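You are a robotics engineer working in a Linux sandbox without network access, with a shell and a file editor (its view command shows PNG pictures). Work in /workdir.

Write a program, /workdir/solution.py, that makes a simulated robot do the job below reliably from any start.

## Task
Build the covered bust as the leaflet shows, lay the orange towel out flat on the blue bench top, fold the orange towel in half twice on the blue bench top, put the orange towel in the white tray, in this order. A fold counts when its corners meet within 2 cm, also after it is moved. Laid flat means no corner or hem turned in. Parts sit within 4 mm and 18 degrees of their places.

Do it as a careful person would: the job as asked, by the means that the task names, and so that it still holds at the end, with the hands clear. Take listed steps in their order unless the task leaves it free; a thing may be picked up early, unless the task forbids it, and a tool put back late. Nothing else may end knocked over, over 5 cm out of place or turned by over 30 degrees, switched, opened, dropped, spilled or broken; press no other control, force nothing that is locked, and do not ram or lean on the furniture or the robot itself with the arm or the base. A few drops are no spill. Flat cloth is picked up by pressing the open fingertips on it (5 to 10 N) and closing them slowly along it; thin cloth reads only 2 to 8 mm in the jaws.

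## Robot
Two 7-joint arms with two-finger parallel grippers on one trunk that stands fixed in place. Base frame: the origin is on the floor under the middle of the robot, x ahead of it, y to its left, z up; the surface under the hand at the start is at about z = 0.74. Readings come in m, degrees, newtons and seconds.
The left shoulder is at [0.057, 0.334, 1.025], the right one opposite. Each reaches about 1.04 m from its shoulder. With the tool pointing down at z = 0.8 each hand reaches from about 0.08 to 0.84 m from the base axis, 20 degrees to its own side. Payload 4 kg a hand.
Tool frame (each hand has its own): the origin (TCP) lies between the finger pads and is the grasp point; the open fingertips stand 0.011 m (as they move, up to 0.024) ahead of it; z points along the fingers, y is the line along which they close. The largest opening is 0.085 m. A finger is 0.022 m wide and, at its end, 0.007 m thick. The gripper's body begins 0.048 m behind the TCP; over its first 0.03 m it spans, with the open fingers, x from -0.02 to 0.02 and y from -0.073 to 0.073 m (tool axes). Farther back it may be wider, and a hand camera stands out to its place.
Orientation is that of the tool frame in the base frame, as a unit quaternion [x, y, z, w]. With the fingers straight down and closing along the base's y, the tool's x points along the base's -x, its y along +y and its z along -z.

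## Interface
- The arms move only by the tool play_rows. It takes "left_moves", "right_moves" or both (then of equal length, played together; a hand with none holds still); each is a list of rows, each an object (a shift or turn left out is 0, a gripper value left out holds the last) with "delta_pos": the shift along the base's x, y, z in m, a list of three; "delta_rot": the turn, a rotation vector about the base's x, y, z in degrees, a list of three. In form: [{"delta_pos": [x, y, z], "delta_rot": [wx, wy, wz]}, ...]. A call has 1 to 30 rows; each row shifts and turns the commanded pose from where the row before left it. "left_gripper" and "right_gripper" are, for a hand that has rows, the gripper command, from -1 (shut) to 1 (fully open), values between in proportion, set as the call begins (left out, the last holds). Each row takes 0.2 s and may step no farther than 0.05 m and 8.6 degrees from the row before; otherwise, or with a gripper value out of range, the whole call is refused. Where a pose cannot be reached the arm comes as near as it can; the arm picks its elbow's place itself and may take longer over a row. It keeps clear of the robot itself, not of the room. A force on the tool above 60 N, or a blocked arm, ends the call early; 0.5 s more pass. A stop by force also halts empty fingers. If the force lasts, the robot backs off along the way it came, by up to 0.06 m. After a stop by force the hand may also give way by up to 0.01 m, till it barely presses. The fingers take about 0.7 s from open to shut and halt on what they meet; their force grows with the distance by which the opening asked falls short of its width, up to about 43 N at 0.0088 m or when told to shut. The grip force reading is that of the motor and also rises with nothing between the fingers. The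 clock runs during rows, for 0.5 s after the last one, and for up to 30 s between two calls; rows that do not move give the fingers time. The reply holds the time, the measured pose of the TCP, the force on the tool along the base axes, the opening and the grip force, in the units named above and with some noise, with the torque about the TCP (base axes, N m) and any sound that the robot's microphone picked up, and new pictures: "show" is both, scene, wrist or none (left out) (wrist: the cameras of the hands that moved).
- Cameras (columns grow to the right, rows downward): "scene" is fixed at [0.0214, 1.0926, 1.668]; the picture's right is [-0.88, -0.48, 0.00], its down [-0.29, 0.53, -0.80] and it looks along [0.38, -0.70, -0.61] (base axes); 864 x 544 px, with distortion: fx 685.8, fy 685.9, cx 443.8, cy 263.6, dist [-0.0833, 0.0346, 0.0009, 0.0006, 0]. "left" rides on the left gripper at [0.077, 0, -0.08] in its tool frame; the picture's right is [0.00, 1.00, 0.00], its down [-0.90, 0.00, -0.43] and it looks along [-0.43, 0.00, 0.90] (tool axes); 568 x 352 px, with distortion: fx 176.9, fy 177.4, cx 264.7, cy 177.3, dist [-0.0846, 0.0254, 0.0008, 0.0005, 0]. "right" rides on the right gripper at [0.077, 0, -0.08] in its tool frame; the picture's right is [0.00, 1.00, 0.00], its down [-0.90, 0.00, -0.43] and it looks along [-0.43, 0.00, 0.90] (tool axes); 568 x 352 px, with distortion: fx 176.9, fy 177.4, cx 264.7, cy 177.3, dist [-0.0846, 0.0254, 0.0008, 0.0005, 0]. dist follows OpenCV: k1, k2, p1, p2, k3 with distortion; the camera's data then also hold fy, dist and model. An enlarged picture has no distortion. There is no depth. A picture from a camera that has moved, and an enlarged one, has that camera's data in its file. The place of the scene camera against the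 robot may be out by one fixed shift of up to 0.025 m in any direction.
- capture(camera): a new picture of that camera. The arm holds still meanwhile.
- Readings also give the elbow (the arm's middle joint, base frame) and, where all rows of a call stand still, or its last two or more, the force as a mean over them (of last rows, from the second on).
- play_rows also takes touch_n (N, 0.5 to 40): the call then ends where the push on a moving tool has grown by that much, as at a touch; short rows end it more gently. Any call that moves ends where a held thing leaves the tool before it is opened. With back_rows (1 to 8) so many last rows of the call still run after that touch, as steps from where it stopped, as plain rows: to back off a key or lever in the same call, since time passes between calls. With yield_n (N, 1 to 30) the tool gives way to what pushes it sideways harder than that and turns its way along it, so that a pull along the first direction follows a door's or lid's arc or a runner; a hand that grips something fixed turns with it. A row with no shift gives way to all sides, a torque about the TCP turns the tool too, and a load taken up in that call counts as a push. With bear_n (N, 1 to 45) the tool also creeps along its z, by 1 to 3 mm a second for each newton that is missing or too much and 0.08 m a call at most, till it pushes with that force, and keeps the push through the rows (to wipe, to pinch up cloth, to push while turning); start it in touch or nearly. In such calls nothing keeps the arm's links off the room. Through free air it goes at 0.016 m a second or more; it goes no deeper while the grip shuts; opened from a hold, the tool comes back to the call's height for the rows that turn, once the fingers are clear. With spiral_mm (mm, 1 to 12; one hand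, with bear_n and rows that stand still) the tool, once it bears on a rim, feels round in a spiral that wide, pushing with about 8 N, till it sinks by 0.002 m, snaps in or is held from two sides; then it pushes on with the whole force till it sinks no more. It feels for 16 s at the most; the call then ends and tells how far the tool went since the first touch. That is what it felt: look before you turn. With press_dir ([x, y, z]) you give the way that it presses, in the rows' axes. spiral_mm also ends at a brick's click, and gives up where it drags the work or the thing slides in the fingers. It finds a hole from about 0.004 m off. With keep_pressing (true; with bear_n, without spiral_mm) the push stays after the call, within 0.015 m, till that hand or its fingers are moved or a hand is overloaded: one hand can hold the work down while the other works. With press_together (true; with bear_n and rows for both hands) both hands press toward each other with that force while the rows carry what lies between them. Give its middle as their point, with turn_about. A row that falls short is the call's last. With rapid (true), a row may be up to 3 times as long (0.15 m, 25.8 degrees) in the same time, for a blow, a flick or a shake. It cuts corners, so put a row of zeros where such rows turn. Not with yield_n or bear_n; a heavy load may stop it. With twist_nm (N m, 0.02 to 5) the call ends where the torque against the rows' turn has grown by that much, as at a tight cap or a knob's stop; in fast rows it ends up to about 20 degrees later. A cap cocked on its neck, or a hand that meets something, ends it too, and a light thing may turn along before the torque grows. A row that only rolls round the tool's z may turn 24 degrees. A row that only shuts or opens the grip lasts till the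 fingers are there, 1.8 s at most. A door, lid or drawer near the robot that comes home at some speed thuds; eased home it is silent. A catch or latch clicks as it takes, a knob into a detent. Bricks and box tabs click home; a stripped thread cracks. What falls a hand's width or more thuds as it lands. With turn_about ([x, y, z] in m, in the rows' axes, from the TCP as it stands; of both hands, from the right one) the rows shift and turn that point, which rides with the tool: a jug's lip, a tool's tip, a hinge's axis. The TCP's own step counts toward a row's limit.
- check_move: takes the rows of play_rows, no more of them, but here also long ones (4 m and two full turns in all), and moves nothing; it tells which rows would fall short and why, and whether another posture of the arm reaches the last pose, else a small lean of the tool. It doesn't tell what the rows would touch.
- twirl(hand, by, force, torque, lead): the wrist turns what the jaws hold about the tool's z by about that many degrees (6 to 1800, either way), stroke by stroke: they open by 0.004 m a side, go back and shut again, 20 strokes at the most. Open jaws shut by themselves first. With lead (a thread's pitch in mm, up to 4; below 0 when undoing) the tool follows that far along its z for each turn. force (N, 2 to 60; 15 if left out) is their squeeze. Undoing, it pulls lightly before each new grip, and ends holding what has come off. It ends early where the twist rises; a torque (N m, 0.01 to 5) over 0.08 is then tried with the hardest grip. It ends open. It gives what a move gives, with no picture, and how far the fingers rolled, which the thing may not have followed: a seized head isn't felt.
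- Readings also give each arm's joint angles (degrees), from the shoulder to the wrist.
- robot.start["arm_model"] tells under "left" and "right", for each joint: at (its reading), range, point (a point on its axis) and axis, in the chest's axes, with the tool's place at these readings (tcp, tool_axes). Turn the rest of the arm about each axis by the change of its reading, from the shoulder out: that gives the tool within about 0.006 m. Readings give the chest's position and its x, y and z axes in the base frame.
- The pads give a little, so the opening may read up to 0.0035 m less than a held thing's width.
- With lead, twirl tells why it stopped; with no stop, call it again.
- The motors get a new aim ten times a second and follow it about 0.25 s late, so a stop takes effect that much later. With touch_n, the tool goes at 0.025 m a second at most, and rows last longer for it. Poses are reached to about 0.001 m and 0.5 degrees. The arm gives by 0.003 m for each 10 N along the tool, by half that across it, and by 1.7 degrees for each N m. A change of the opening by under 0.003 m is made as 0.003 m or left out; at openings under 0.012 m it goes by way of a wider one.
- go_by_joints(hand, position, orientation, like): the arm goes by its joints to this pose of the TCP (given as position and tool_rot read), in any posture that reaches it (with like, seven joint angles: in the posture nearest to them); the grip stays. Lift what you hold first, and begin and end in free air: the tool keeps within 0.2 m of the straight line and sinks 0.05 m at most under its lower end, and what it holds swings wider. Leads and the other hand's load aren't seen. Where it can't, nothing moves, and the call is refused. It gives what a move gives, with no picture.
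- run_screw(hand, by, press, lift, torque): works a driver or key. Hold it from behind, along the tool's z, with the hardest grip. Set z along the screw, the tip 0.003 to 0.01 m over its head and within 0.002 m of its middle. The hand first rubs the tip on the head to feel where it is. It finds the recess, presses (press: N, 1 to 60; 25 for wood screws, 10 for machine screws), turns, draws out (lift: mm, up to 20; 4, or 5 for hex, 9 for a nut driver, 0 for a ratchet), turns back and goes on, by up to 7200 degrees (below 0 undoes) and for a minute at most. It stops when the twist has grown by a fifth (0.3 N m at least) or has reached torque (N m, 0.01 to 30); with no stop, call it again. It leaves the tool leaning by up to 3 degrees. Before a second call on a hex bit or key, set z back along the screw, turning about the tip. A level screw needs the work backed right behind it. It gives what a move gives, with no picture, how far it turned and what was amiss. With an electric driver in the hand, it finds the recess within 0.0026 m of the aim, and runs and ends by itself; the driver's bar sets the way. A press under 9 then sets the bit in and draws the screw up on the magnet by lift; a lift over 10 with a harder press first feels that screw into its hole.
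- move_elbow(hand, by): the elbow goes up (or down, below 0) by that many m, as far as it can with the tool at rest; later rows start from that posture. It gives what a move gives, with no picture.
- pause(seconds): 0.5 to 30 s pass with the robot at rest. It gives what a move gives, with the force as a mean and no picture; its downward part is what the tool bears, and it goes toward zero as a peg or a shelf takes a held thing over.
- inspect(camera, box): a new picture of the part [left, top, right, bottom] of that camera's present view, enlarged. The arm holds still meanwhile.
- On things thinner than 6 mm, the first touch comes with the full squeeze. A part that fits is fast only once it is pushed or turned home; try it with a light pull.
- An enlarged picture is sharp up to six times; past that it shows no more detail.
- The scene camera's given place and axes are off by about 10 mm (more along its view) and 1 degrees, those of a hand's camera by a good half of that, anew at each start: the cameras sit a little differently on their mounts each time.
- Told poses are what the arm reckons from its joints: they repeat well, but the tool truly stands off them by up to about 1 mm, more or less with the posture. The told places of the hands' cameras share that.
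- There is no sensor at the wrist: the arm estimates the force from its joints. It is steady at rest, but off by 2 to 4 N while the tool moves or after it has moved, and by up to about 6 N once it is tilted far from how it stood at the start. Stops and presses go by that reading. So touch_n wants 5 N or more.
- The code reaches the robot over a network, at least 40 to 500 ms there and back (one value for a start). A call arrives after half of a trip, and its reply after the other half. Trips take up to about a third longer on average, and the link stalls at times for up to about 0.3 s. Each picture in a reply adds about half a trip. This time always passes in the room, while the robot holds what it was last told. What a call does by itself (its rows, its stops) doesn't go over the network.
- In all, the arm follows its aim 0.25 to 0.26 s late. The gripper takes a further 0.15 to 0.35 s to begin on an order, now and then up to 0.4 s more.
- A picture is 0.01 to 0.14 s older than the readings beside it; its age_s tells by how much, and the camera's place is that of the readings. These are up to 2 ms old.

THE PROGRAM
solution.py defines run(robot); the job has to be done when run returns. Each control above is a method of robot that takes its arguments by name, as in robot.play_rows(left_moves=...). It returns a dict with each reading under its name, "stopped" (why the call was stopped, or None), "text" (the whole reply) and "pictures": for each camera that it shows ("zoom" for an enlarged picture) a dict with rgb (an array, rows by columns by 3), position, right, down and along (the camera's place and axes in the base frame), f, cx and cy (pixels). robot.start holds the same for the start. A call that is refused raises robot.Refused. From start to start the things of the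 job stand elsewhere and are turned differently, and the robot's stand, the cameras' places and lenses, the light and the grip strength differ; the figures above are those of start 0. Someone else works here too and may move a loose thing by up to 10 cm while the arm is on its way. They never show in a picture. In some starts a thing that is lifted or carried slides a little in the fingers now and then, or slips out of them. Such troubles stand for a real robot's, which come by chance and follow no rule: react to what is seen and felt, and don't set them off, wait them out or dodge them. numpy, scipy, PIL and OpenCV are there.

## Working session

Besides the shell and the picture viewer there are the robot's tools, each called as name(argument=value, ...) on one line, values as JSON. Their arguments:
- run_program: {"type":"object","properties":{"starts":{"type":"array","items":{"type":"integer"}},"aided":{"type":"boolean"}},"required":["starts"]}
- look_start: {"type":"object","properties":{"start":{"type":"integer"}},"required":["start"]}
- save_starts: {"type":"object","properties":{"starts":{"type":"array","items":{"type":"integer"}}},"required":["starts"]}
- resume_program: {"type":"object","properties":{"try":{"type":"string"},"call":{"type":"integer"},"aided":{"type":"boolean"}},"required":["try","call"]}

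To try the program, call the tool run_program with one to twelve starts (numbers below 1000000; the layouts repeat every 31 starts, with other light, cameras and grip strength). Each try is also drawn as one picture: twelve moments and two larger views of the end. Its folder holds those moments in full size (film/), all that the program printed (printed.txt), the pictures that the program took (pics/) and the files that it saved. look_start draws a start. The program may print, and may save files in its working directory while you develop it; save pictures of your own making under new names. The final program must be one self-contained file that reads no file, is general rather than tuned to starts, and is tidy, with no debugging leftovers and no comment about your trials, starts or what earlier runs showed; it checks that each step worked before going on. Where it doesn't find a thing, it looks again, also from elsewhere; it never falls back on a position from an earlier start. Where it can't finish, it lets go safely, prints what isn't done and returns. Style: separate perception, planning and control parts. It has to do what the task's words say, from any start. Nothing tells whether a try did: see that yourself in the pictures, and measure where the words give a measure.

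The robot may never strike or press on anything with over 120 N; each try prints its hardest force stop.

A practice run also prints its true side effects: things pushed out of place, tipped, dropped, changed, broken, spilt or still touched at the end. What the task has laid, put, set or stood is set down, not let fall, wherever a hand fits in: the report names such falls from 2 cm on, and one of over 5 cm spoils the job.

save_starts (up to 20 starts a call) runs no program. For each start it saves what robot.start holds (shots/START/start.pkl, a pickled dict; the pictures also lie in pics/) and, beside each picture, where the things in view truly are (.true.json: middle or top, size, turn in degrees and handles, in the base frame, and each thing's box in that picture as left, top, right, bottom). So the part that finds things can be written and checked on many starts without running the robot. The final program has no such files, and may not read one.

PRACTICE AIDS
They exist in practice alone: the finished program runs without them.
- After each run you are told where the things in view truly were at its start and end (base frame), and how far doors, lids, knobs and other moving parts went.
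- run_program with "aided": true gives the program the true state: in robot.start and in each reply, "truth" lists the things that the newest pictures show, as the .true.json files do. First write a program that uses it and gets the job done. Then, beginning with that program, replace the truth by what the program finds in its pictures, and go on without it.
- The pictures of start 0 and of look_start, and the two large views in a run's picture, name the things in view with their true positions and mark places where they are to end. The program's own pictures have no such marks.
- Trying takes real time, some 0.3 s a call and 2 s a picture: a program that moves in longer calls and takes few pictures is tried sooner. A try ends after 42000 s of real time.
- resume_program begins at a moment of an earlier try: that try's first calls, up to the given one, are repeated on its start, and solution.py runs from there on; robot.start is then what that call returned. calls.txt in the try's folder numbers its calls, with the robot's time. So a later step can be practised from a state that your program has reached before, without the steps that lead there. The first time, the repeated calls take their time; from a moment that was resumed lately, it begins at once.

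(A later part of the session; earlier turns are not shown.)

```bash
cd /workdir && cat src/00_head.py src/10_camera.py src/20_things.py
```

```text
"""Build the covered dog bust, spread and fold the orange towel, and put it in the white tray.

The file has four parts:
  perception  turns the hand cameras' pictures into places and shapes,
  planning    chooses grasps and paths from those,
  control     moves the arms and reads them,
  job         runs the steps in their order and checks each of them.
Lengths are in metres and angles in degrees, in the robot's base frame.
"""
from collections import namedtuple
from functools import cached_property
from itertools import combinations, islice, product

import cv2
import numpy as np
from scipy.ndimage import maximum_filter1d
from scipy.optimize import least_squares
from scipy.spatial import ConvexHull, cKDTree
from scipy.spatial.transform import Rotation

BENCH_Z = 0.74
SIDE = {"left": 1, "right": -1}
UP = np.array([0.0, 0.0, 1.0])


class Trouble(Exception):
    """A step that cannot be finished."""


def wrap(angle, period=360.0):
    return (angle + period / 2) % period - period / 2


def heading(vector):
    return float(np.degrees(np.arctan2(vector[1], vector[0])))


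def direction(angle):
    return np.array([np.cos(np.radians(angle)), np.sin(np.radians(angle))])


def turned(points, angle):
    """Points (x, y or x, y, z) turned about the vertical."""
    points = np.array(points, float)
    c, s = direction(angle)
    points[..., :2] = points[..., :2] @ np.array([[c, s], [-s, c]])
    return points


def unit(vector):
    return vector / max(np.linalg.norm(vector), 1e-9)


def at_height(xy, height):
    """The point that lies so high over the bench."""
    return np.array([xy[0], xy[1], BENCH_Z + height])


def tool_rotation(attitude):
    """Attitude is (yaw, lean to x, lean to y); all zero has the fingers down, closing along y."""
    yaw, lean_x, lean_y = attitude
    return (Rotation.from_rotvec([lean_y, -lean_x, 0], degrees=True)
            * Rotation.from_euler("z", yaw, degrees=True) * Rotation.from_quat([0, 1, 0, 0]))


def tool_attitude(rotation, near_yaw):
    x, y, z = rotation.apply(UP)
    lean = np.degrees(np.arctan2(np.hypot(x, y), -z)) * unit(np.array([x, y]))
    yaw = heading((Rotation.from_rotvec([-lean[1], lean[0], 0], degrees=True) * rotation).apply([-1, 0, 0]))
    return np.array([near_yaw + wrap(yaw - near_yaw), *lean])


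# ======================================================================================
# Perception: cameras
# ======================================================================================

CAMERA_PLACE = np.array([0.077, 0.0, -0.08])
CAMERA_AXES = np.array([[0.0, -0.903, -0.43], [1.0, 0.0, 0.0], [0.0, -0.43, 0.903]])

# Tests on redness, yellowness and lightness against the bench top.
MATERIALS = {
    "bench": lambda red, yellow, light: (yellow < 0.06) & (red < 0.06),
    "clear": lambda red, yellow, light: (yellow < 0.17) & (red < 0.08),
    "tint": lambda red, yellow, light: (yellow - red > 0.055) & (red < 0.07) & (yellow < 0.22),
    "stone": lambda red, yellow, light: ((yellow - red > 0.105) & (yellow > 0.17) & (red > 0.05) & (red < 0.3)
                                         & (light > -1.0)),
    "black": lambda red, yellow, light: (red > 0.08) & (red < 0.3) & (yellow - red < 0.14) & (light < 0.1),
    "white": lambda red, yellow, light: (red > 0.08) & (red < 0.3) & (yellow - red < 0.14) & (light > 0.4),
    "wood": lambda red, yellow, light: (red > 0.3) & (yellow < 0.9) & (yellow - red < 0.2),
    "brass": lambda red, yellow, light: (yellow > 0.7) & (red < 0.6 * yellow),
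    "orange": lambda red, yellow, light: (red > 0.6) & (yellow > 0.8),
    "cloth": lambda red, yellow, light: (red > 0.43) & (yellow > 0.42),
    "stripe": lambda red, yellow, light: (red <= 0.43) & (yellow > 0.2) & (light > 0.1),
}


def disc(width):
    return cv2.getStructuringElement(cv2.MORPH_ELLIPSE, (width, width))


class View:
    """An enlarged picture of a hand camera, corrected for the camera's seat on its mount and its colour cast."""

    def __init__(self, picture, mount, bench_tone=0.0):
        self.picture, self.bench_tone = picture, bench_tone
        self.rgb = np.ascontiguousarray(picture["rgb"], np.uint8)
        self.f = picture["f"]
        self.middle = np.array([picture["cx"], picture["cy"]])
        told = np.stack([picture["right"], picture["down"], picture["along"]], axis=1)
        self.origin = np.asarray(picture["position"]) + told @ mount[:3]
        self.axes = told @ Rotation.from_rotvec(mount[3:]).as_matrix()

    @cached_property
    def tone(self):
        """Logarithms of red over green, green over blue and brightness, each less the bench's."""
        red, green, blue = np.log(cv2.GaussianBlur(self.rgb.astype(np.float32), (0, 0), 1.2) + 3).transpose(2, 0, 1)
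        return np.dstack([red - green, green - blue, green]) - np.float32(self.bench_tone)

    def shows(self, material, least=5):
        """Mask of the patches of that material that are at least so many pixels wide."""
        mask = MATERIALS[material](*self.tone.transpose(2, 0, 1)).astype(np.uint8)
        return cv2.morphologyEx(mask, cv2.MORPH_OPEN, disc(least))

    def project(self, points):
        local = (np.asarray(points) - self.origin) @ self.axes
        return local[..., :2] / np.maximum(local[..., 2:], 1e-3) * self.f + self.middle

    def rays(self, pixels):
        flat = (np.asarray(pixels) - self.middle) / self.f
        rays = np.concatenate([flat, np.ones_like(flat[..., :1])], axis=-1) @ self.axes.T
        return rays / np.linalg.norm(rays, axis=-1, keepdims=True)

    def sample(self, spots, height=0.0):
        """The colours at rows of spots on the level so high over the bench."""
        pixels = self.project(np.insert(spots, 2, BENCH_Z + height, axis=-1)).astype(np.float32)
        return cv2.remap(self.rgb.astype(np.float32), pixels, None, cv2.INTER_LINEAR)

    def pixel_size(self, point):
        return (point - self.origin) @ self.axes[:, 2] / self.f

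    def on_level(self, pixels, height=0.0):
        """Where the pixels' rays meet the level so high over the bench."""
        rays = self.rays(pixels)
        return self.origin[:2] + rays[..., :2] * (BENCH_Z + height - self.origin[2]) / rays[..., 2:]


def find_bench_tone(pictures):
    """The commonest tone among the bluer pixels, which is that of the bench top."""
    tones = np.concatenate([View(picture, np.zeros(6)).tone[::6, ::6].reshape(-1, 3) for picture in pictures])
    blueness = -tones[:, :2].sum(axis=1)
    return np.median(tones[blueness > np.percentile(blueness, 85) - 0.08], axis=0)


def find_specks(rgb):
    """Pixels of the small light marks on a plain surface."""
    plain = cv2.medianBlur(rgb, 21).astype(np.float32)
    window = np.ones((15, 15), np.uint8)
    spread = (cv2.dilate(plain, window) - cv2.erode(plain, window)) / (plain + 15)
    even = spread.max(axis=2) < 0.16
    if not even.any():
        return np.zeros((0, 2))
    lift = (cv2.GaussianBlur(rgb[..., 0].astype(np.float32), (0, 0), 1.0) - plain[..., 0]) / (plain[..., 0] + 15)
    limit = max(0.09, 7 * np.median(np.abs(lift[even])))
    count, labels, stats, _ = cv2.connectedComponentsWithStats((lift > limit).astype(np.uint8))
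    specks = []
    for label in range(1, count):
        left, top, width, height, area = stats[label]
        if not 3 <= area <= 200 or max(width, height) > 20:
            continue
        v, u = np.nonzero(labels[top:top + height, left:left + width] == label)
        v, u = v + top, u + left
        if even[v, u].all() and min(u.min(), v.min()) > 0 and u.max() < rgb.shape[1] - 1 and v.max() < rgb.shape[0] - 1:
            weight = np.maximum(lift[v, u] - 0.4 * lift[v, u].max(), 0)
            specks.append([u @ weight / weight.sum(), v @ weight / weight.sum()])
    return np.reshape(specks, (-1, 2))


def fit_mount(stations):
    """The camera's shift and turn on its mount that make the bench's specks agree from all stations.

    A station is a list of pictures from one pose. Where too few specks agree, the camera is taken to sit as told.
    """
    seen = [[(picture, find_specks(np.ascontiguousarray(picture["rgb"], np.uint8))) for picture in pictures]
            for pictures in stations]
    seen = [station for station in seen if sum(len(specks) for _, specks in station) >= 5]
    couples = [(i, j) for i in range(len(seen)) for j in range(i)]

    def places(mount):
        return [np.concatenate([View(picture, mount).on_level(specks) for picture, specks in station])
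                for station in seen]

    def misfit(mount):
        spots = places(mount)
        gaps = np.concatenate([(spots[i][a] - spots[j][b]).ravel() for i, j, a, b in matches])
        return np.r_[gaps / 0.0005, mount[:3] / 0.005, mount[3:] / 0.01]

    mount, matches = np.zeros(6), []
    spots = places(mount)
    for i, j in couples:
        shifts = spots[i][:, None] - spots[j][None]
        a, b = np.nonzero(np.linalg.norm(shifts, axis=2) < 0.035)
        if len(a):
            agree = np.linalg.norm(shifts[a, b][:, None] - shifts[a, b][None], axis=2) < 0.003
            best = agree[agree.sum(axis=1).argmax()]
            if best.sum() >= 7:
                matches.append((i, j, a[best], b[best]))
    if len(matches) < 3:
        return np.zeros(6)
    for gate in (0.004, 0.003, 0.002):
        mount = least_squares(misfit, mount, loss="cauchy", x_scale=0.001).x
        spots, matches = places(mount), []
        for i, j in couples:
            gaps, nearest = cKDTree(spots[j]).query(spots[i])
            matches.append((i, j, np.nonzero(gaps < gate)[0], nearest[gaps < gate]))
    if sum(len(match[2]) for match in matches) < 40:
        return np.zeros(6)
    return least_squares(misfit, mount, loss="soft_l1", x_scale=0.001).x

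# ======================================================================================
# Perception: the bust's parts, the stand and the cover
# ======================================================================================
# A pose is [x, y, yaw]. A part's own frame has its origin at the hole in its foot and x toward the nose.


def placed(points, pose, level=0.0):
    """Points of a thing's own frame, with the thing at that pose and so high over the bench."""
    return turned(points, pose[2]) + at_height(pose, level)


class Hulls:
    """A solid made of convex pieces, each given by its corners."""

    def __init__(self, *pieces):
        self.balls = np.c_[np.vstack(pieces), np.zeros(sum(map(len, pieces)))]
        self.cuts = np.cumsum([len(piece) for piece in pieces])[:-1]

    def gaps(self, view, pixels, centres):
        """How far the pixels' rays pass outside the solid whose corners stand at these centres."""
        gaps = []
        for piece in np.split(view.project(centres), self.cuts):
            corners = piece[cv2.convexHull(piece.astype(np.float32), returnPoints=False)[:, 0]]
            edges = np.roll(corners, -1, axis=0) - corners
            normals = edges[:, ::-1] * [1, -1] / np.linalg.norm(edges, axis=1, keepdims=True)
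            gaps.append((pixels @ normals.T - (corners * normals).sum(axis=1)).max(axis=1))
        return np.min(gaps, axis=0) * view.pixel_size(centres.mean(axis=0))

    def surface(self):
        shares = np.array([(a, b, 20 - a - b) for a in range(21) for b in range(21 - a)]) / 20
        points = np.vstack([shares @ piece[face] for piece in np.split(self.balls[:, :3], self.cuts)
                            for face in ConvexHull(piece).simplices])
        return points[np.unique(np.round(points / 0.0025), axis=0, return_index=True)[1]]


class Balls:
    """A solid made of overlapping balls, given as x, y, z and radius in millimetres."""

    def __init__(self, balls):
        self.balls = np.array(balls) / 1000

    def gaps(self, view, pixels, centres):
        """How far the pixels' rays pass outside the solid whose balls stand at these centres."""
        offsets = centres - view.origin
        across = (offsets ** 2).sum(axis=1) - (view.rays(pixels) @ offsets.T) ** 2
        return (np.sqrt(np.maximum(across, 0)) - self.balls[:, 3]).min(axis=1)

    def surface(self):
        ways = Rotation.random(150, random_state=0).apply(UP)
        points = (self.balls[:, None, :3] + self.balls[:, None, 3:] * ways).reshape(-1, 3)
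        depth = (self.balls[:, 3] - np.linalg.norm(points[:, None] - self.balls[:, :3], axis=2)).max(axis=1)
        return np.maximum(points[depth < 0.0003], [-1, -1, 0])


def block(half, low, high):
    return [[x, y, z] for x in (-half, half) for y in (-half, half) for z in (low, high)]


def rings(*sizes):
    """Corners of a round solid with these (radius, height) pairs."""
    return np.array([[*(radius * direction(angle)), height] for radius, height in sizes for angle in range(0, 360, 10)])


def mirrored(height, half):
    """Corners of a level section that is alike on both sides, from those of one side in millimetres."""
    return [[x / 1000, side * y / 1000, height] for x, y in half for side in (1, -1)]


# height: of the face that the next thing sits on; period: the turn after which it looks the same (0: any)
Thing = namedtuple("Thing", "name material backdrop solid height period tolerance")
STAND = Thing("stand", "black", "clear", Hulls(rings((0.0668, 0), (0.0668, 0.013))), 0.020, 0, 0.003)
COVER = Thing("cover", "tint", "bench", Hulls(rings((0.059, 0), (0.0625, 0.148))), 0.15, 0, 0.003)
PLINTH = Thing("plinth", "wood", "clear", Hulls(block(0.023, 0, 0.022), block(0.003, 0.022, 0.042)), 0.022, 90, 0.0015)
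NECK = Thing("neck", "stone", "clear", Hulls(
    np.vstack([mirrored(0, [(24.7, 0), (20.1, 9.3), (14.3, 17.8), (-6.2, 17.7), (-17.8, 12.6), (-18.7, 0)]),
               mirrored(0.024, [(23.0, 9.3), (7.0, 18.4), (-12.0, 11.0)]),
               mirrored(0.048, [(32.6, 0), (26.4, 8.3), (20.0, 13.8), (12.0, 16.2), (4.0, 14.0), (-4.4, 9.5)])]),
    np.add(block(0.003, 0.048, 0.064), [0.0137, 0, 0])), 0.048, 360, 0.0016)
HEAD = Thing("head", "stone", "clear", Balls([
    [0.6, -2.5, 17.1, 16.4], [8.6, 0.5, 12.8, 18.6], [44.1, 0.1, 11.1, 10.3], [-2.9, -12.0, 39.3, 7.8],
    [-3.8, 11.2, 47.2, 6.7], [30.4, 0.1, 12.3, 12.0], [-4.9, -11.2, 53.4, 5.1], [-2.4, 11.5, 36.0, 8.0],
    [-0.4, 2.9, 14.9, 15.7], [-5.7, 11.3, 59.0, 4.1], [14.4, -0.6, 18.3, 16.1], [-2.1, -11.3, 31.9, 8.4],
    [-0.9, -0.1, 13.8, 17.9], [53.4, 0.1, 15.8, 5.0], [5.2, 12.2, 6.8, 8.0], [5.7, -10.7, 8.2, 9.3],
    [4.3, -0.8, 30.5, 6.7], [38.5, -1.0, 9.0, 10.0], [39.2, 0.1, 13.0, 10.0], [-2.5, 12.1, 29.0, 7.9],
    [-5.5, -11.5, 60.6, 2.7], [-4.0, -12.0, 46.8, 6.6], [14.6, -7.4, 8.3, 9.6], [-1.3, -0.1, 11.7, 17.5],
    [-5.0, 3.1, 3.0, 9.9], [23.6, -0.2, 14.1, 12.9]]), 0.065, 360, 0.0013)
PARTS = (PLINTH, NECK, HEAD)


def mask_of(view, thing, least=5):
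    mask = view.shows(thing.material, least)
    if thing.name in ("plinth", "neck"):
        mask = mask | view.shows("brass", 3)
    return cv2.morphologyEx(mask, cv2.MORPH_CLOSE, disc(5))


def contours_of(mask):
    return cv2.findContours(mask, cv2.RETR_EXTERNAL, cv2.CHAIN_APPROX_NONE)[0]


def outlines(view, thing, share=0.3):
    """For each patch of the thing's material: its contour, and the part of it that borders on the bench."""
    by_bench = cv2.dilate(view.shows(thing.backdrop), disc(11))
    by_bench[[0, -1]] = by_bench[:, [0, -1]] = 0
    for contour in contours_of(mask_of(view, thing)):
        free = by_bench[contour[:, 0, 1], contour[:, 0, 0]] > 0
        if free.sum() > 60 and free.mean() > share:
            yield contour, contour[free, 0][::1 + free.sum() // 150].astype(float)


def fit_pose(view, pixels, thing, guess, level):
    """The pose near the guess at which the thing's outline passes through the pixels, and how far off it is."""
    def gaps(pose):
        return thing.solid.gaps(view, pixels, placed(thing.solid.balls[:, :3], pose, level))

    scale = np.array([0.001, 0.001, 3.0 if thing.period else 0.0])
    fit = least_squares(lambda step: gaps(guess + step * scale) / 0.001, np.zeros(3), loss="soft_l1", max_nfev=25)
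    return guess + fit.x * scale, float(np.percentile(np.abs(fit.fun), 75)) * 0.001


def silhouette(view, thing, pose, level=0.0, margin=0.0):
    """Mask, at a third of the view's size, of where the thing would show, less that margin."""
    rows, columns = np.mgrid[:view.rgb.shape[0]:3, :view.rgb.shape[1]:3]
    pixels = np.c_[columns.ravel(), rows.ravel()].astype(float)
    return thing.solid.gaps(view, pixels, placed(thing.solid.balls[:, :3], pose, level)).reshape(rows.shape) < -margin


def gone(view, thing, pose, level=0.0):
    """Whether bare bench shows where the thing should be."""
    inside = silhouette(view, thing, pose, level, 0.003)
    bare = view.shows("bench", 9)[::3, ::3] & (view.tone[::3, ::3, 2] > -0.6)
    debug(f'bare {thing.name} {(bare & inside).sum() / max(inside.sum(), 1):.2f}')
    return (bare & inside).sum() > 0.2 * inside.sum()


def sightings(view, thing, level):
    """Each pose at which the view shows the thing standing upright, with a weight for how well."""
    middle = thing.solid.balls[:, :3].mean(axis=0)
    breadth = np.ptp(thing.solid.balls[:, 1]) + 2 * np.median(thing.solid.balls[:, 3])
    for contour, pixels in outlines(view, thing):
        spot = view.on_level(contour[:, 0].mean(axis=0), level + middle[2])
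        size = np.sqrt(cv2.contourArea(contour)) * view.pixel_size(at_height(spot, level + middle[2]))
        if not 0.5 < size / breadth < 2.5:
            continue
        guesses = [np.r_[spot - turned(middle, yaw)[:2], yaw] for yaw in range(0, max(thing.period, 1), 45)]
        pose, misfit = min((fit_pose(view, pixels, thing, guess, level) for guess in guesses), key=lambda fit: fit[1])
        inside = silhouette(view, thing, pose, level)
        patch = cv2.fillPoly(np.zeros(view.rgb.shape[:2], np.uint8), [contour if thing.period else cv2.convexHull(contour)], 1)
        overlap = (inside & patch[::3, ::3]).sum() / max((inside | patch[::3, ::3]).sum(), 1)
        if misfit < thing.tolerance and overlap > 0.72:
            yield pose, overlap ** 4 * len(pixels) / len(contour) ** 0.5 / (misfit + 0.0003)


def find(views, thing, level=0.0, taken=()):
    """The pose of the upright thing that the views best agree on, or None. Other things stand at the taken poses."""
    seen = [(pose, weight) for view in views for pose, weight in sightings(view, thing, level)
            if all(np.linalg.norm(pose[:2] - other[:2]) > 0.03 for other in taken)]
    if not seen:
        return None
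    poses, weights = np.array([pose for pose, _ in seen]), np.array([weight for _, weight in seen])
    close = np.linalg.norm(poses[:, None, :2] - poses[None, :, :2], axis=2) < 0.015
    return poses[np.argmax(close @ weights + weights)]


def find_fallen(views, thing, spot):
    """The surface points of a part that lies about there in any way and the way to its top, from views of several sides; or None."""
    balls, sights, rays = thing.solid.balls, [], []
    for view in views:
        aim = tuple(view.project(at_height(spot, 0.02)))
        contour = max(contours_of(mask_of(view, thing, 11)), key=lambda c: cv2.pointPolygonTest(c, aim, True), default=None)
        if contour is not None and 0.025 < np.sqrt(cv2.contourArea(contour)) * view.pixel_size(at_height(spot, 0)) < 0.075:
            sights.append((view, contour[::1 + len(contour) // 60, 0].astype(float)))
            rays.append(view.rays(contour[:, 0].mean(axis=0)))
    if len(sights) < 3:
        return None
    across = [np.eye(3) - np.outer(ray, ray) for ray in rays]
    centre = np.linalg.solve(sum(across), sum(a @ view.origin for a, (view, _) in zip(across, sights)))
    middle = np.median(thing.solid.surface(), axis=0)

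    def gaps(state):
        centres = Rotation.from_rotvec(state[:3]).apply(balls[:, :3] - middle) + centre + 0.03 * state[3:]
        return np.concatenate([thing.solid.gaps(view, pixels, centres) for view, pixels in sights]) / 0.001

    guesses = np.c_[Rotation.random(700, random_state=0).as_rotvec(), np.zeros((700, 3))]
    guesses = sorted(guesses, key=lambda guess: np.abs(gaps(guess)).mean())[:20]
    fit = min((least_squares(gaps, guess, loss="soft_l1", max_nfev=25) for guess in guesses), key=lambda fit: fit.cost)
    if np.percentile(np.abs(fit.fun), 75) * 0.001 > 1.3 * thing.tolerance:
        return None
    rotation = Rotation.from_rotvec(fit.x[:3])
    return rotation.apply(thing.solid.surface() - middle) + centre + 0.03 * fit.x[3:], rotation.apply(UP)


def nose_heading(view, stand):
    """The heading of the stand's lettering, which runs from near its middle toward the nose; None if hidden."""
    parts = cv2.dilate(view.shows("stone", 11) | view.shows("wood", 11), disc(9))
    spots = view.on_level(np.argwhere((view.tone[..., 2] > 0.55) & (parts == 0))[:, ::-1], STAND.height) - stand[:2]
    spots = spots[np.abs(np.linalg.norm(spots, axis=1) - 0.036) < 0.02]
    if len(spots) < 30:
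        return None
    spots = spots[np.linalg.norm(spots - np.median(spots, axis=0), axis=1) < 0.026]
    spread, axes = np.linalg.eigh(np.cov(spots.T))
    if not (spread[0] < 0.004 ** 2 and spread[1] > 0.008 ** 2):
        return None
    return heading(axes[:, 1] * np.sign(axes[:, 1] @ spots.mean(axis=0)))


def find_peg(view, near, height):
    """The middle of the brass peg's top that stands about there and so high, or None."""
    pixels = np.argwhere(view.shows("brass", 3))[:, ::-1]
    spots = view.on_level(pixels, height)
    close = np.linalg.norm(spots - near[:2], axis=1) < 0.009
    if close.sum() < 20:
        return None
    light = view.tone[pixels[close, 1], pixels[close, 0], 2]
    return spots[close][light > np.percentile(light, 90) - 0.35].mean(axis=0)
```

```bash
cd /workdir && cat src/50_control.py src/55_work.py src/80_run.py tools/final.py mk.sh dev/d1.py dev/g2.py
```

```text
# ======================================================================================
# Control
# ======================================================================================

FULL_OPENING = 0.085
HOME = {hand: (np.array([0.38, side * 0.33, 1.09]), np.array([side * 90.0, 0, 0])) for hand, side in SIDE.items()}
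DOWN = [0, 0, -1]
EASY_POSTURE = [0, 10, 0, 95, 0, 75, 75]


def gripper_command(opening):
    return float(np.clip(2 * opening / FULL_OPENING - 1, -1, 1))


class Arms:
    """Moves the two hands along waypoints (position, attitude) and keeps their latest readings."""

    def __init__(self, robot):
        self.robot = robot
        self.reading = robot.start
        self.lens = {hand: robot.start["pictures"][hand] for hand in SIDE}
        self.mount = {hand: np.zeros(6) for hand in SIDE}
        self.bench_tone = {hand: np.zeros(3) for hand in SIDE}
        self.yaw = {hand: heading(self.position(hand) - SHOULDER[hand])
                    + side * (165 - self.reading[hand + "_joint angles"][6]) for hand, side in SIDE.items()}

    def position(self, hand):
        return np.array(self.reading[hand + "_position"])

    def rotation(self, hand):
        return Rotation.from_quat(self.reading[hand + "_tool_rot"])

    def attitude(self, hand):
        return tool_attitude(self.rotation(hand), self.yaw[hand])

    def waypoint(self, hand):
        return self.position(hand), self.attitude(hand)

    def width(self, hand):
        return self.reading[hand + "_width"]

    def force(self, hand):
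        return np.array(self.reading[hand + "_force"])

    def _rows(self, paths, step, turn):
        """Rows that take the hands through their waypoints together, and where they end."""
        now = {hand: self.waypoint(hand) for hand in paths}
        rows = {hand: [] for hand in paths}
        for waypoints in zip(*paths.values()):
            goal = {hand: (now[hand][0] if position is None else np.array(position, float),
                           now[hand][1] if attitude is None else np.r_[attitude, 0.0, 0.0][:3])
                    for hand, (position, attitude) in zip(paths, waypoints)}
            count = max(1, *(int(np.ceil(max(np.linalg.norm(goal[hand][0] - now[hand][0]) / step,
                                             np.linalg.norm(goal[hand][1] - now[hand][1]) / turn)))
                             for hand in paths))
            for hand in paths:
                attitudes = np.linspace(now[hand][1], goal[hand][1], count + 1)
                for before, after in zip(attitudes, attitudes[1:]):
                    change = tool_rotation(after) * tool_rotation(before).inv()
                    rows[hand].append({"delta_pos": ((goal[hand][0] - now[hand][0]) / count).tolist(),
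                                       "delta_rot": change.as_rotvec(degrees=True).tolist()})
            now = goal
        return rows, now

    def follow(self, paths, step=0.045, turn=8.0, opening=None, rest=0, **options):
        """Play paths {hand: waypoints}; None in a waypoint keeps that part. True if all got to their ends."""
        rows, ends = self._rows(paths, step, turn)
        for hand in paths:
            rows[hand] += [{"delta_pos": [0, 0, 0]}] * rest
            if opening is not None:
                options[hand + "_gripper"] = gripper_command(opening)
        chunk = 20 if any(abs(ends[hand][1][0] - self.yaw[hand]) > 150 for hand in paths) else 30
        for first in range(0, len(rows[hand]), chunk):
            moves = {hand + "_moves": rows[hand][first:first + chunk] for hand in paths}
            self.reading = self.robot.play_rows(**moves, **options)
            for hand in paths:
                self.yaw[hand] = self.attitude(hand)[0]
            if self.reading["stopped"]:
                return False
            if "out of reach" in self.reading["text"]:
                break
        return all(np.linalg.norm(self.position(hand) - position) < 0.012
                   and np.linalg.norm(self.attitude(hand) - attitude) < 5 for hand, (position, attitude) in ends.items())

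    def go(self, hand, position=None, attitude=None, **options):
        return self.follow({hand: [(position, attitude)]}, **options)

    def shift(self, hand, by, **options):
        return self.go(hand, self.position(hand) + by, **options)

    def grip(self, hands, opening, rest=1, **options):
        """Set the opening with the hands at rest."""
        for hand in hands:
            options[hand + "_moves"] = [{"delta_pos": [0, 0, 0]}] * rest
            options[hand + "_gripper"] = gripper_command(opening)
        self.reading = self.robot.play_rows(**options)

    def pinch(self, pinches, press):
        """Press the open fingertips down and gather the cloth for the pinches {hand: pinch}, which are of one kind."""
        opening, steps = next(iter(pinches.values())).opening, 4
        self.grip(pinches, opening, rest=5, bear_n=press, press_dir=DOWN)
        for step in range(1, steps + 1):
            orders = {hand + "_gripper": gripper_command(opening * (1 - step / steps)) for hand in pinches}
            for hand, pinch in pinches.items():
                orders[hand + "_moves"] = [{"delta_pos": [*(pinch.inward * opening / 2 / steps).tolist(), 0]}, {"delta_pos": [0, 0, 0]}]
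            self.reading = self.robot.play_rows(**orders, bear_n=press, press_dir=DOWN)

    def unpinch(self, hands, opening):
        """Open the fingers with a light press, which spreads again what they had gathered."""
        for share in np.linspace(0, 1, 4):
            self.grip(hands, share * opening, rest=2 + (share == 0), bear_n=4, press_dir=DOWN)
        self.follow({hand: [raised(self.waypoint(hand), 0.07)] for hand in hands}, step=0.015)

    def drag(self, slides, opening, press):
        """Press the fingertips on the cloth, slide it by {hand: (shift, turn)}, and rise."""
        self.grip(slides, opening, rest=4, bear_n=press, press_dir=DOWN)
        rows = int(np.clip(max(max(abs(turn) / 4, np.linalg.norm(shift) / 0.01) for shift, turn in slides.values()), 10, 30))
        orders = {hand + "_moves": [{"delta_pos": [*(shift / rows).tolist(), 0], "delta_rot": [0, 0, turn / rows]}] * rows
                  for hand, (shift, turn) in slides.items()}
        self.reading = self.robot.play_rows(**orders, bear_n=press, press_dir=DOWN)
        self.follow({hand: [raised(self.waypoint(hand), 0.05)] for hand in slides}, step=0.02)

    def tension(self):
        """Twice the pull of what the hands hold between them."""
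        return (self.force("right") - self.force("left")) @ unit(self.position("left") - self.position("right"))

    def can_follow(self, paths):
        rows, _ = self._rows(paths, 0.2, 40)
        try:
            text = self.robot.check_move(**{hand + "_moves": rows[hand] for hand in paths})["text"]
        except self.robot.Refused:
            return False
        return "short" not in text

    def set_down(self):
        """Lower whatever the hands hold until it bears on something, and open them."""
        hands = [hand for hand in SIDE if self.width(hand) > 0.0008 and self.reading[hand + "_finger_force"] > 10]
        if hands:
            self.follow({hand: [(at_height(self.position(hand), 0.03), None)] for hand in hands}, step=0.005, touch_n=7)
            self.grip(hands, FULL_OPENING, rest=4)

    def make_way(self, paths):
        """Take the hand that has no path up and aside, well away from the other one's."""
        for hand in SIDE.keys() - paths.keys():
            side, (home, attitude) = SIDE[hand], HOME[hand]
            beyond = max(0, *(side * (position - home)[1] + 0.22 for path in paths.values() for position, _ in path))
            self.follow({hand: [raised(self.waypoint(hand), 0.06 * (self.position(hand)[2] < home[2] - 0.05)),
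                                (home + min(beyond, 0.22) * np.array([-0.5, side, 0]), attitude)]})

    def go_home(self):
        """Raise both hands and draw them in, and undo any awkward posture of the arms."""
        self.follow({hand: [(np.r_[self.position(hand)[:2], max(self.position(hand)[2], 1.0)], None),
                            (HOME[hand][0], [self.yaw[hand]])] for hand in SIDE})
        for hand, (position, attitude) in HOME.items():
            try:
                self.reading = self.robot.go_by_joints(hand=hand, position=position.tolist(), like=EASY_POSTURE,
                                                       orientation=tool_rotation(attitude).as_quat().tolist())
                self.yaw[hand] = attitude[0]
            except self.robot.Refused:
                self.go(hand, position, attitude)

    def look(self, hand, target, radius):
        """An enlarged view of the hand's camera that takes in that radius round the target."""
        lens, rotation = self.lens[hand], self.rotation(hand)
        local = (rotation.inv().apply(target - self.position(hand)) - CAMERA_PLACE) @ CAMERA_AXES
        flat = local[:2] / local[2]
        flat *= 1 + lens["dist"][0] * (flat @ flat) + lens["dist"][1] * (flat @ flat) ** 2
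        size = np.array(lens["rgb"].shape[1::-1])
        half = np.clip(radius * lens["f"] / local[2], size[1] / 12, size[1] / 2)
        middle = np.clip(flat * lens["f"] + [lens["cx"], lens["cy"]], half, size - half)
        return self._enlarge(hand, np.r_[middle - half, middle + half])

    def look_around(self, hand):
        """Four overlapping views that take in what the hand's camera sees clear of the fingers."""
        return [self._enlarge(hand, np.array([left, top, left + 216, top + 134]))
                for top in (0, 100) for left in (70, 244)]

    def _enlarge(self, hand, box):
        reply = self.robot.inspect(camera=hand, box=np.round(box).astype(int).tolist())
        return View(reply["pictures"]["zoom"], self.mount[hand], self.bench_tone[hand])


# ======================================================================================
# Job: knowing the bench and getting about it
# ======================================================================================

# yaw, lean forward, lean outward, and the spots that the left and the right camera look at
SURVEY = [(30, 0, 0, (0.58, 0.12), (0.58, -0.33)), (95, 12, 0, (0.60, 0.30), (0.60, -0.22)),
          (170, 20, 0, (0.60, 0.45), (0.60, -0.08)), (240, 10, 0, (0.58, 0.30), (0.58, -0.22)),
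          (180, 15, 0, (0.58, 0.10), (0.58, -0.38)), (100, 12, 10, (0.62, 0.48), (0.58, -0.12))]


class Workplace:
    """What is known of the things on the bench, and the hands' ways round them."""

    def __init__(self, arms):
        self.arms = arms
        self.plan = BenchPlan()
        self.poses = dict.fromkeys((STAND, *PARTS, COVER))
        self.built = []

    def survey(self):
        """Look the bench over with both hands. The first look also calibrates their cameras."""
        arms, pictures = self.arms, {hand: [] for hand in SIDE}
        arms.go_home()
        for yaw, forward, outward, *spots in SURVEY:
            arms.follow({hand: [viewpoint(at_height(spot, 0), [side * yaw, forward, side * outward], 0.38, 12)]
                         for (hand, side), spot in zip(SIDE.items(), spots)}, rest=1)
            for hand in SIDE:
                pictures[hand].append([view.picture for view in arms.look_around(hand)])
        arms.follow({hand: [HOME[hand]] for hand in SIDE})
        if self.plan.views is None:
            for hand in SIDE:
                arms.mount[hand] = fit_mount(pictures[hand])
                arms.bench_tone[hand] = find_bench_tone(sum(pictures[hand], []))
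        views = [View(picture, arms.mount[hand], arms.bench_tone[hand])
                 for hand in SIDE for picture in sum(pictures[hand], [])]
        self.plan.update(views)
        for thing, old in self.poses.items():
            found = None if thing in self.built else find(views, thing)
            if found is not None:
                self.poses[thing] = np.r_[found[:2], old[2]] if thing is STAND and old is not None else found
                debug('surveyed', thing, self.poses[thing])

    def obstacles(self, *but):
        columns = [self.plan.columns()]
        for thing, pose in self.poses.items():
            if thing in self.built and thing not in but:
                columns.append(columns_of(thing, *seat_pose(thing, self.poses[STAND])))
            elif thing not in but and pose is not None:
                columns.append(columns_of(thing, pose))
        return np.vstack(columns)

    def travel(self, hand, goal, held=None, load=np.zeros((0, 4)), **options):
        """Go to the waypoint over whatever stands in between, feeling the way down where room is scarce.

        The load is balls in the tool frame.
        """
        balls = np.vstack([hand_balls(max(self.arms.width(hand), options.get("opening", 0))), load])
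        columns = self.obstacles(held)
        path = route(hand, self.arms.waypoint(hand), goal, balls, columns)
        if len(load) or min(clearance(waypoint, balls, columns) for waypoint in between(*path[-2:])) > 0.02:
            return self.arms.follow({hand: path}, rest=1, **options)
        if not self.arms.follow({hand: path[:-1]}, **options):
            return False
        if not self.arms.go(hand, *goal, rest=1, touch_n=12):
            debug(f'travel short {goal} {self.arms.waypoint(hand)} {self.arms.reading[hand + "_joint angles"]}')
            self.arms.go(hand, *path[-2], step=0.02)
            return False
        return True

    def view_of(self, hand, spot, radius, height=0.3, aside=(0, 0)):
        """A view of the spot from that height and that far aside, or from as near there as the hand gets."""
        target = at_height(spot, 0.02)
        for extra in (0, 0.05, 0.1):
            goal = best_viewpoint(hand, target, np.r_[aside, height + extra], self.arms.yaw[hand], self.obstacles())
            if goal is not None:
                self.travel(hand, goal, opening=FULL_OPENING)
                break
        return self.arms.look(hand, target, radius)


# ======================================================================================
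# Job: the whole of it
# ======================================================================================


def run(robot):
    arms = Arms(robot)
    place = Workplace(arms)
    bust = Bust(place)
    to_do = ["build the covered bust", "lay the towel flat, fold it twice and put it in the tray"]
    try:
        place.survey()
        bust.build()
        to_do.pop(0)
        arms.go_home()
        Towel(place).fold_and_stow()
        to_do.pop(0)
        arms.go_home()
        if not bust.covered():
            to_do.append("keep the bust covered")
            raise Trouble("the cover no longer shows on the stand")
        print("The covered bust is built, and the folded towel lies in the tray.")
    except (Trouble, robot.Refused) as trouble:
        print(f"Not done: {'; '.join(to_do)} ({trouble}).")
        arms.set_down()
    arms.go_home()
"""src -> solution.py with all debug statements stripped"""
import ast,glob
s=''.join(open(f).read() for f in sorted(glob.glob('/workdir/src/*.py')));L=s.split('\n');drop=set()
isdbg=lambda n:isinstance(n,ast.Expr) and isinstance(n.value,ast.Call) and getattr(n.value.func,'id','').startswith('debug')
for n in ast.walk(ast.parse(s)):
    if isdbg(n) or isinstance(n,ast.If) and all(map(isdbg,n.body)) and not n.orelse: drop|=set(range(n.lineno-1,n.end_lineno))
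s='\n'.join(l for i,l in enumerate(L) if i not in drop).rstrip()+'\n';ast.parse(s);assert 'debug' not in s and 'TRUTH' not in s
open('/workdir/solution.py','w').write(s);print(len(s.split('\n')),'lines')
#!/bin/bash
cd /workdir; cat src/*.py > dev/sol.py; cat src/*.py dev/dbg.py > solution.py; for f in "$@"; do cat dev/$f.py >> solution.py; done; python3 -c "import ast;ast.parse(open('solution.py').read())"

STEPS=28
def run(robot):
    S,A,P=setup(robot);A.go_home();T=Towel(P)
    try: T.fold_and_stow();log('DONE')
    except Trouble as e: log(e)
    A.go_home();log('covered',Bust(P).covered());A.go_home()

class Test(Bust):
    done=()
    def add(self,thing,goal):
        if thing in self.done or (thing is PLINTH and RNG.random()<0.6): self.done+=(thing,);return Bust.add(self,thing,goal)
        self.done+=(thing,);A,h,P=self.arms,self.hand,self.place
        self.locate(thing);grasp,goal,gap=choose_grasp(h,thing,self.poses[thing],goal,0.02,0.05,P.obstacles(thing,*P.built))
        if not self.pick(thing,grasp): return
        if thing is COVER:
            A.shift(h,RNG.uniform(0.09,0.15)*UP,step=0.025);A.grip([h],0.06,rest=2);A.shift(h,0.1*UP);A.grip([h],0.06,rest=20);P.view_of(h,self.poses[COVER],0.2,0.4);A.robot.capture(camera='scene')
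            log('COVER DROPPED',self.poses[COVER]*1000,TRUTH['clear dust cover'],TRUTH['blue bench top_top']['top']);raise Trouble('cover test')
        A.shift(h,0.045*UP,step=0.02);w=A.waypoint(h)
        for _ in range(50):
            e=(w[0],w[1]*[1,0,0]+np.r_[0,(70 if thing is PLINTH else 56)*direction(RNG.uniform(0,360))])
            if workable({h:[w,e]},P.obstacles(thing),0.08,0.01) and A.can_follow({h:[e]}): break
        else: e=w
        A.go(h,*e,turn=6);A.grip([h],0.08,rest=5);A.follow({h:[raised(e,0.06),raised(w,0.12)]});log(f'#{A.robot.n} TOPPLED',thing.name)
def run(robot):
    global RNG
    RNG=np.random.default_rng(int(abs(robot.start['right_position'][0])*1e4))
    S=Spy(robot);A=G['arms']=Arms(S);P=Workplace(A);P.survey()
    try: Test(P).build()
    except Trouble as e: log('END',e)
```

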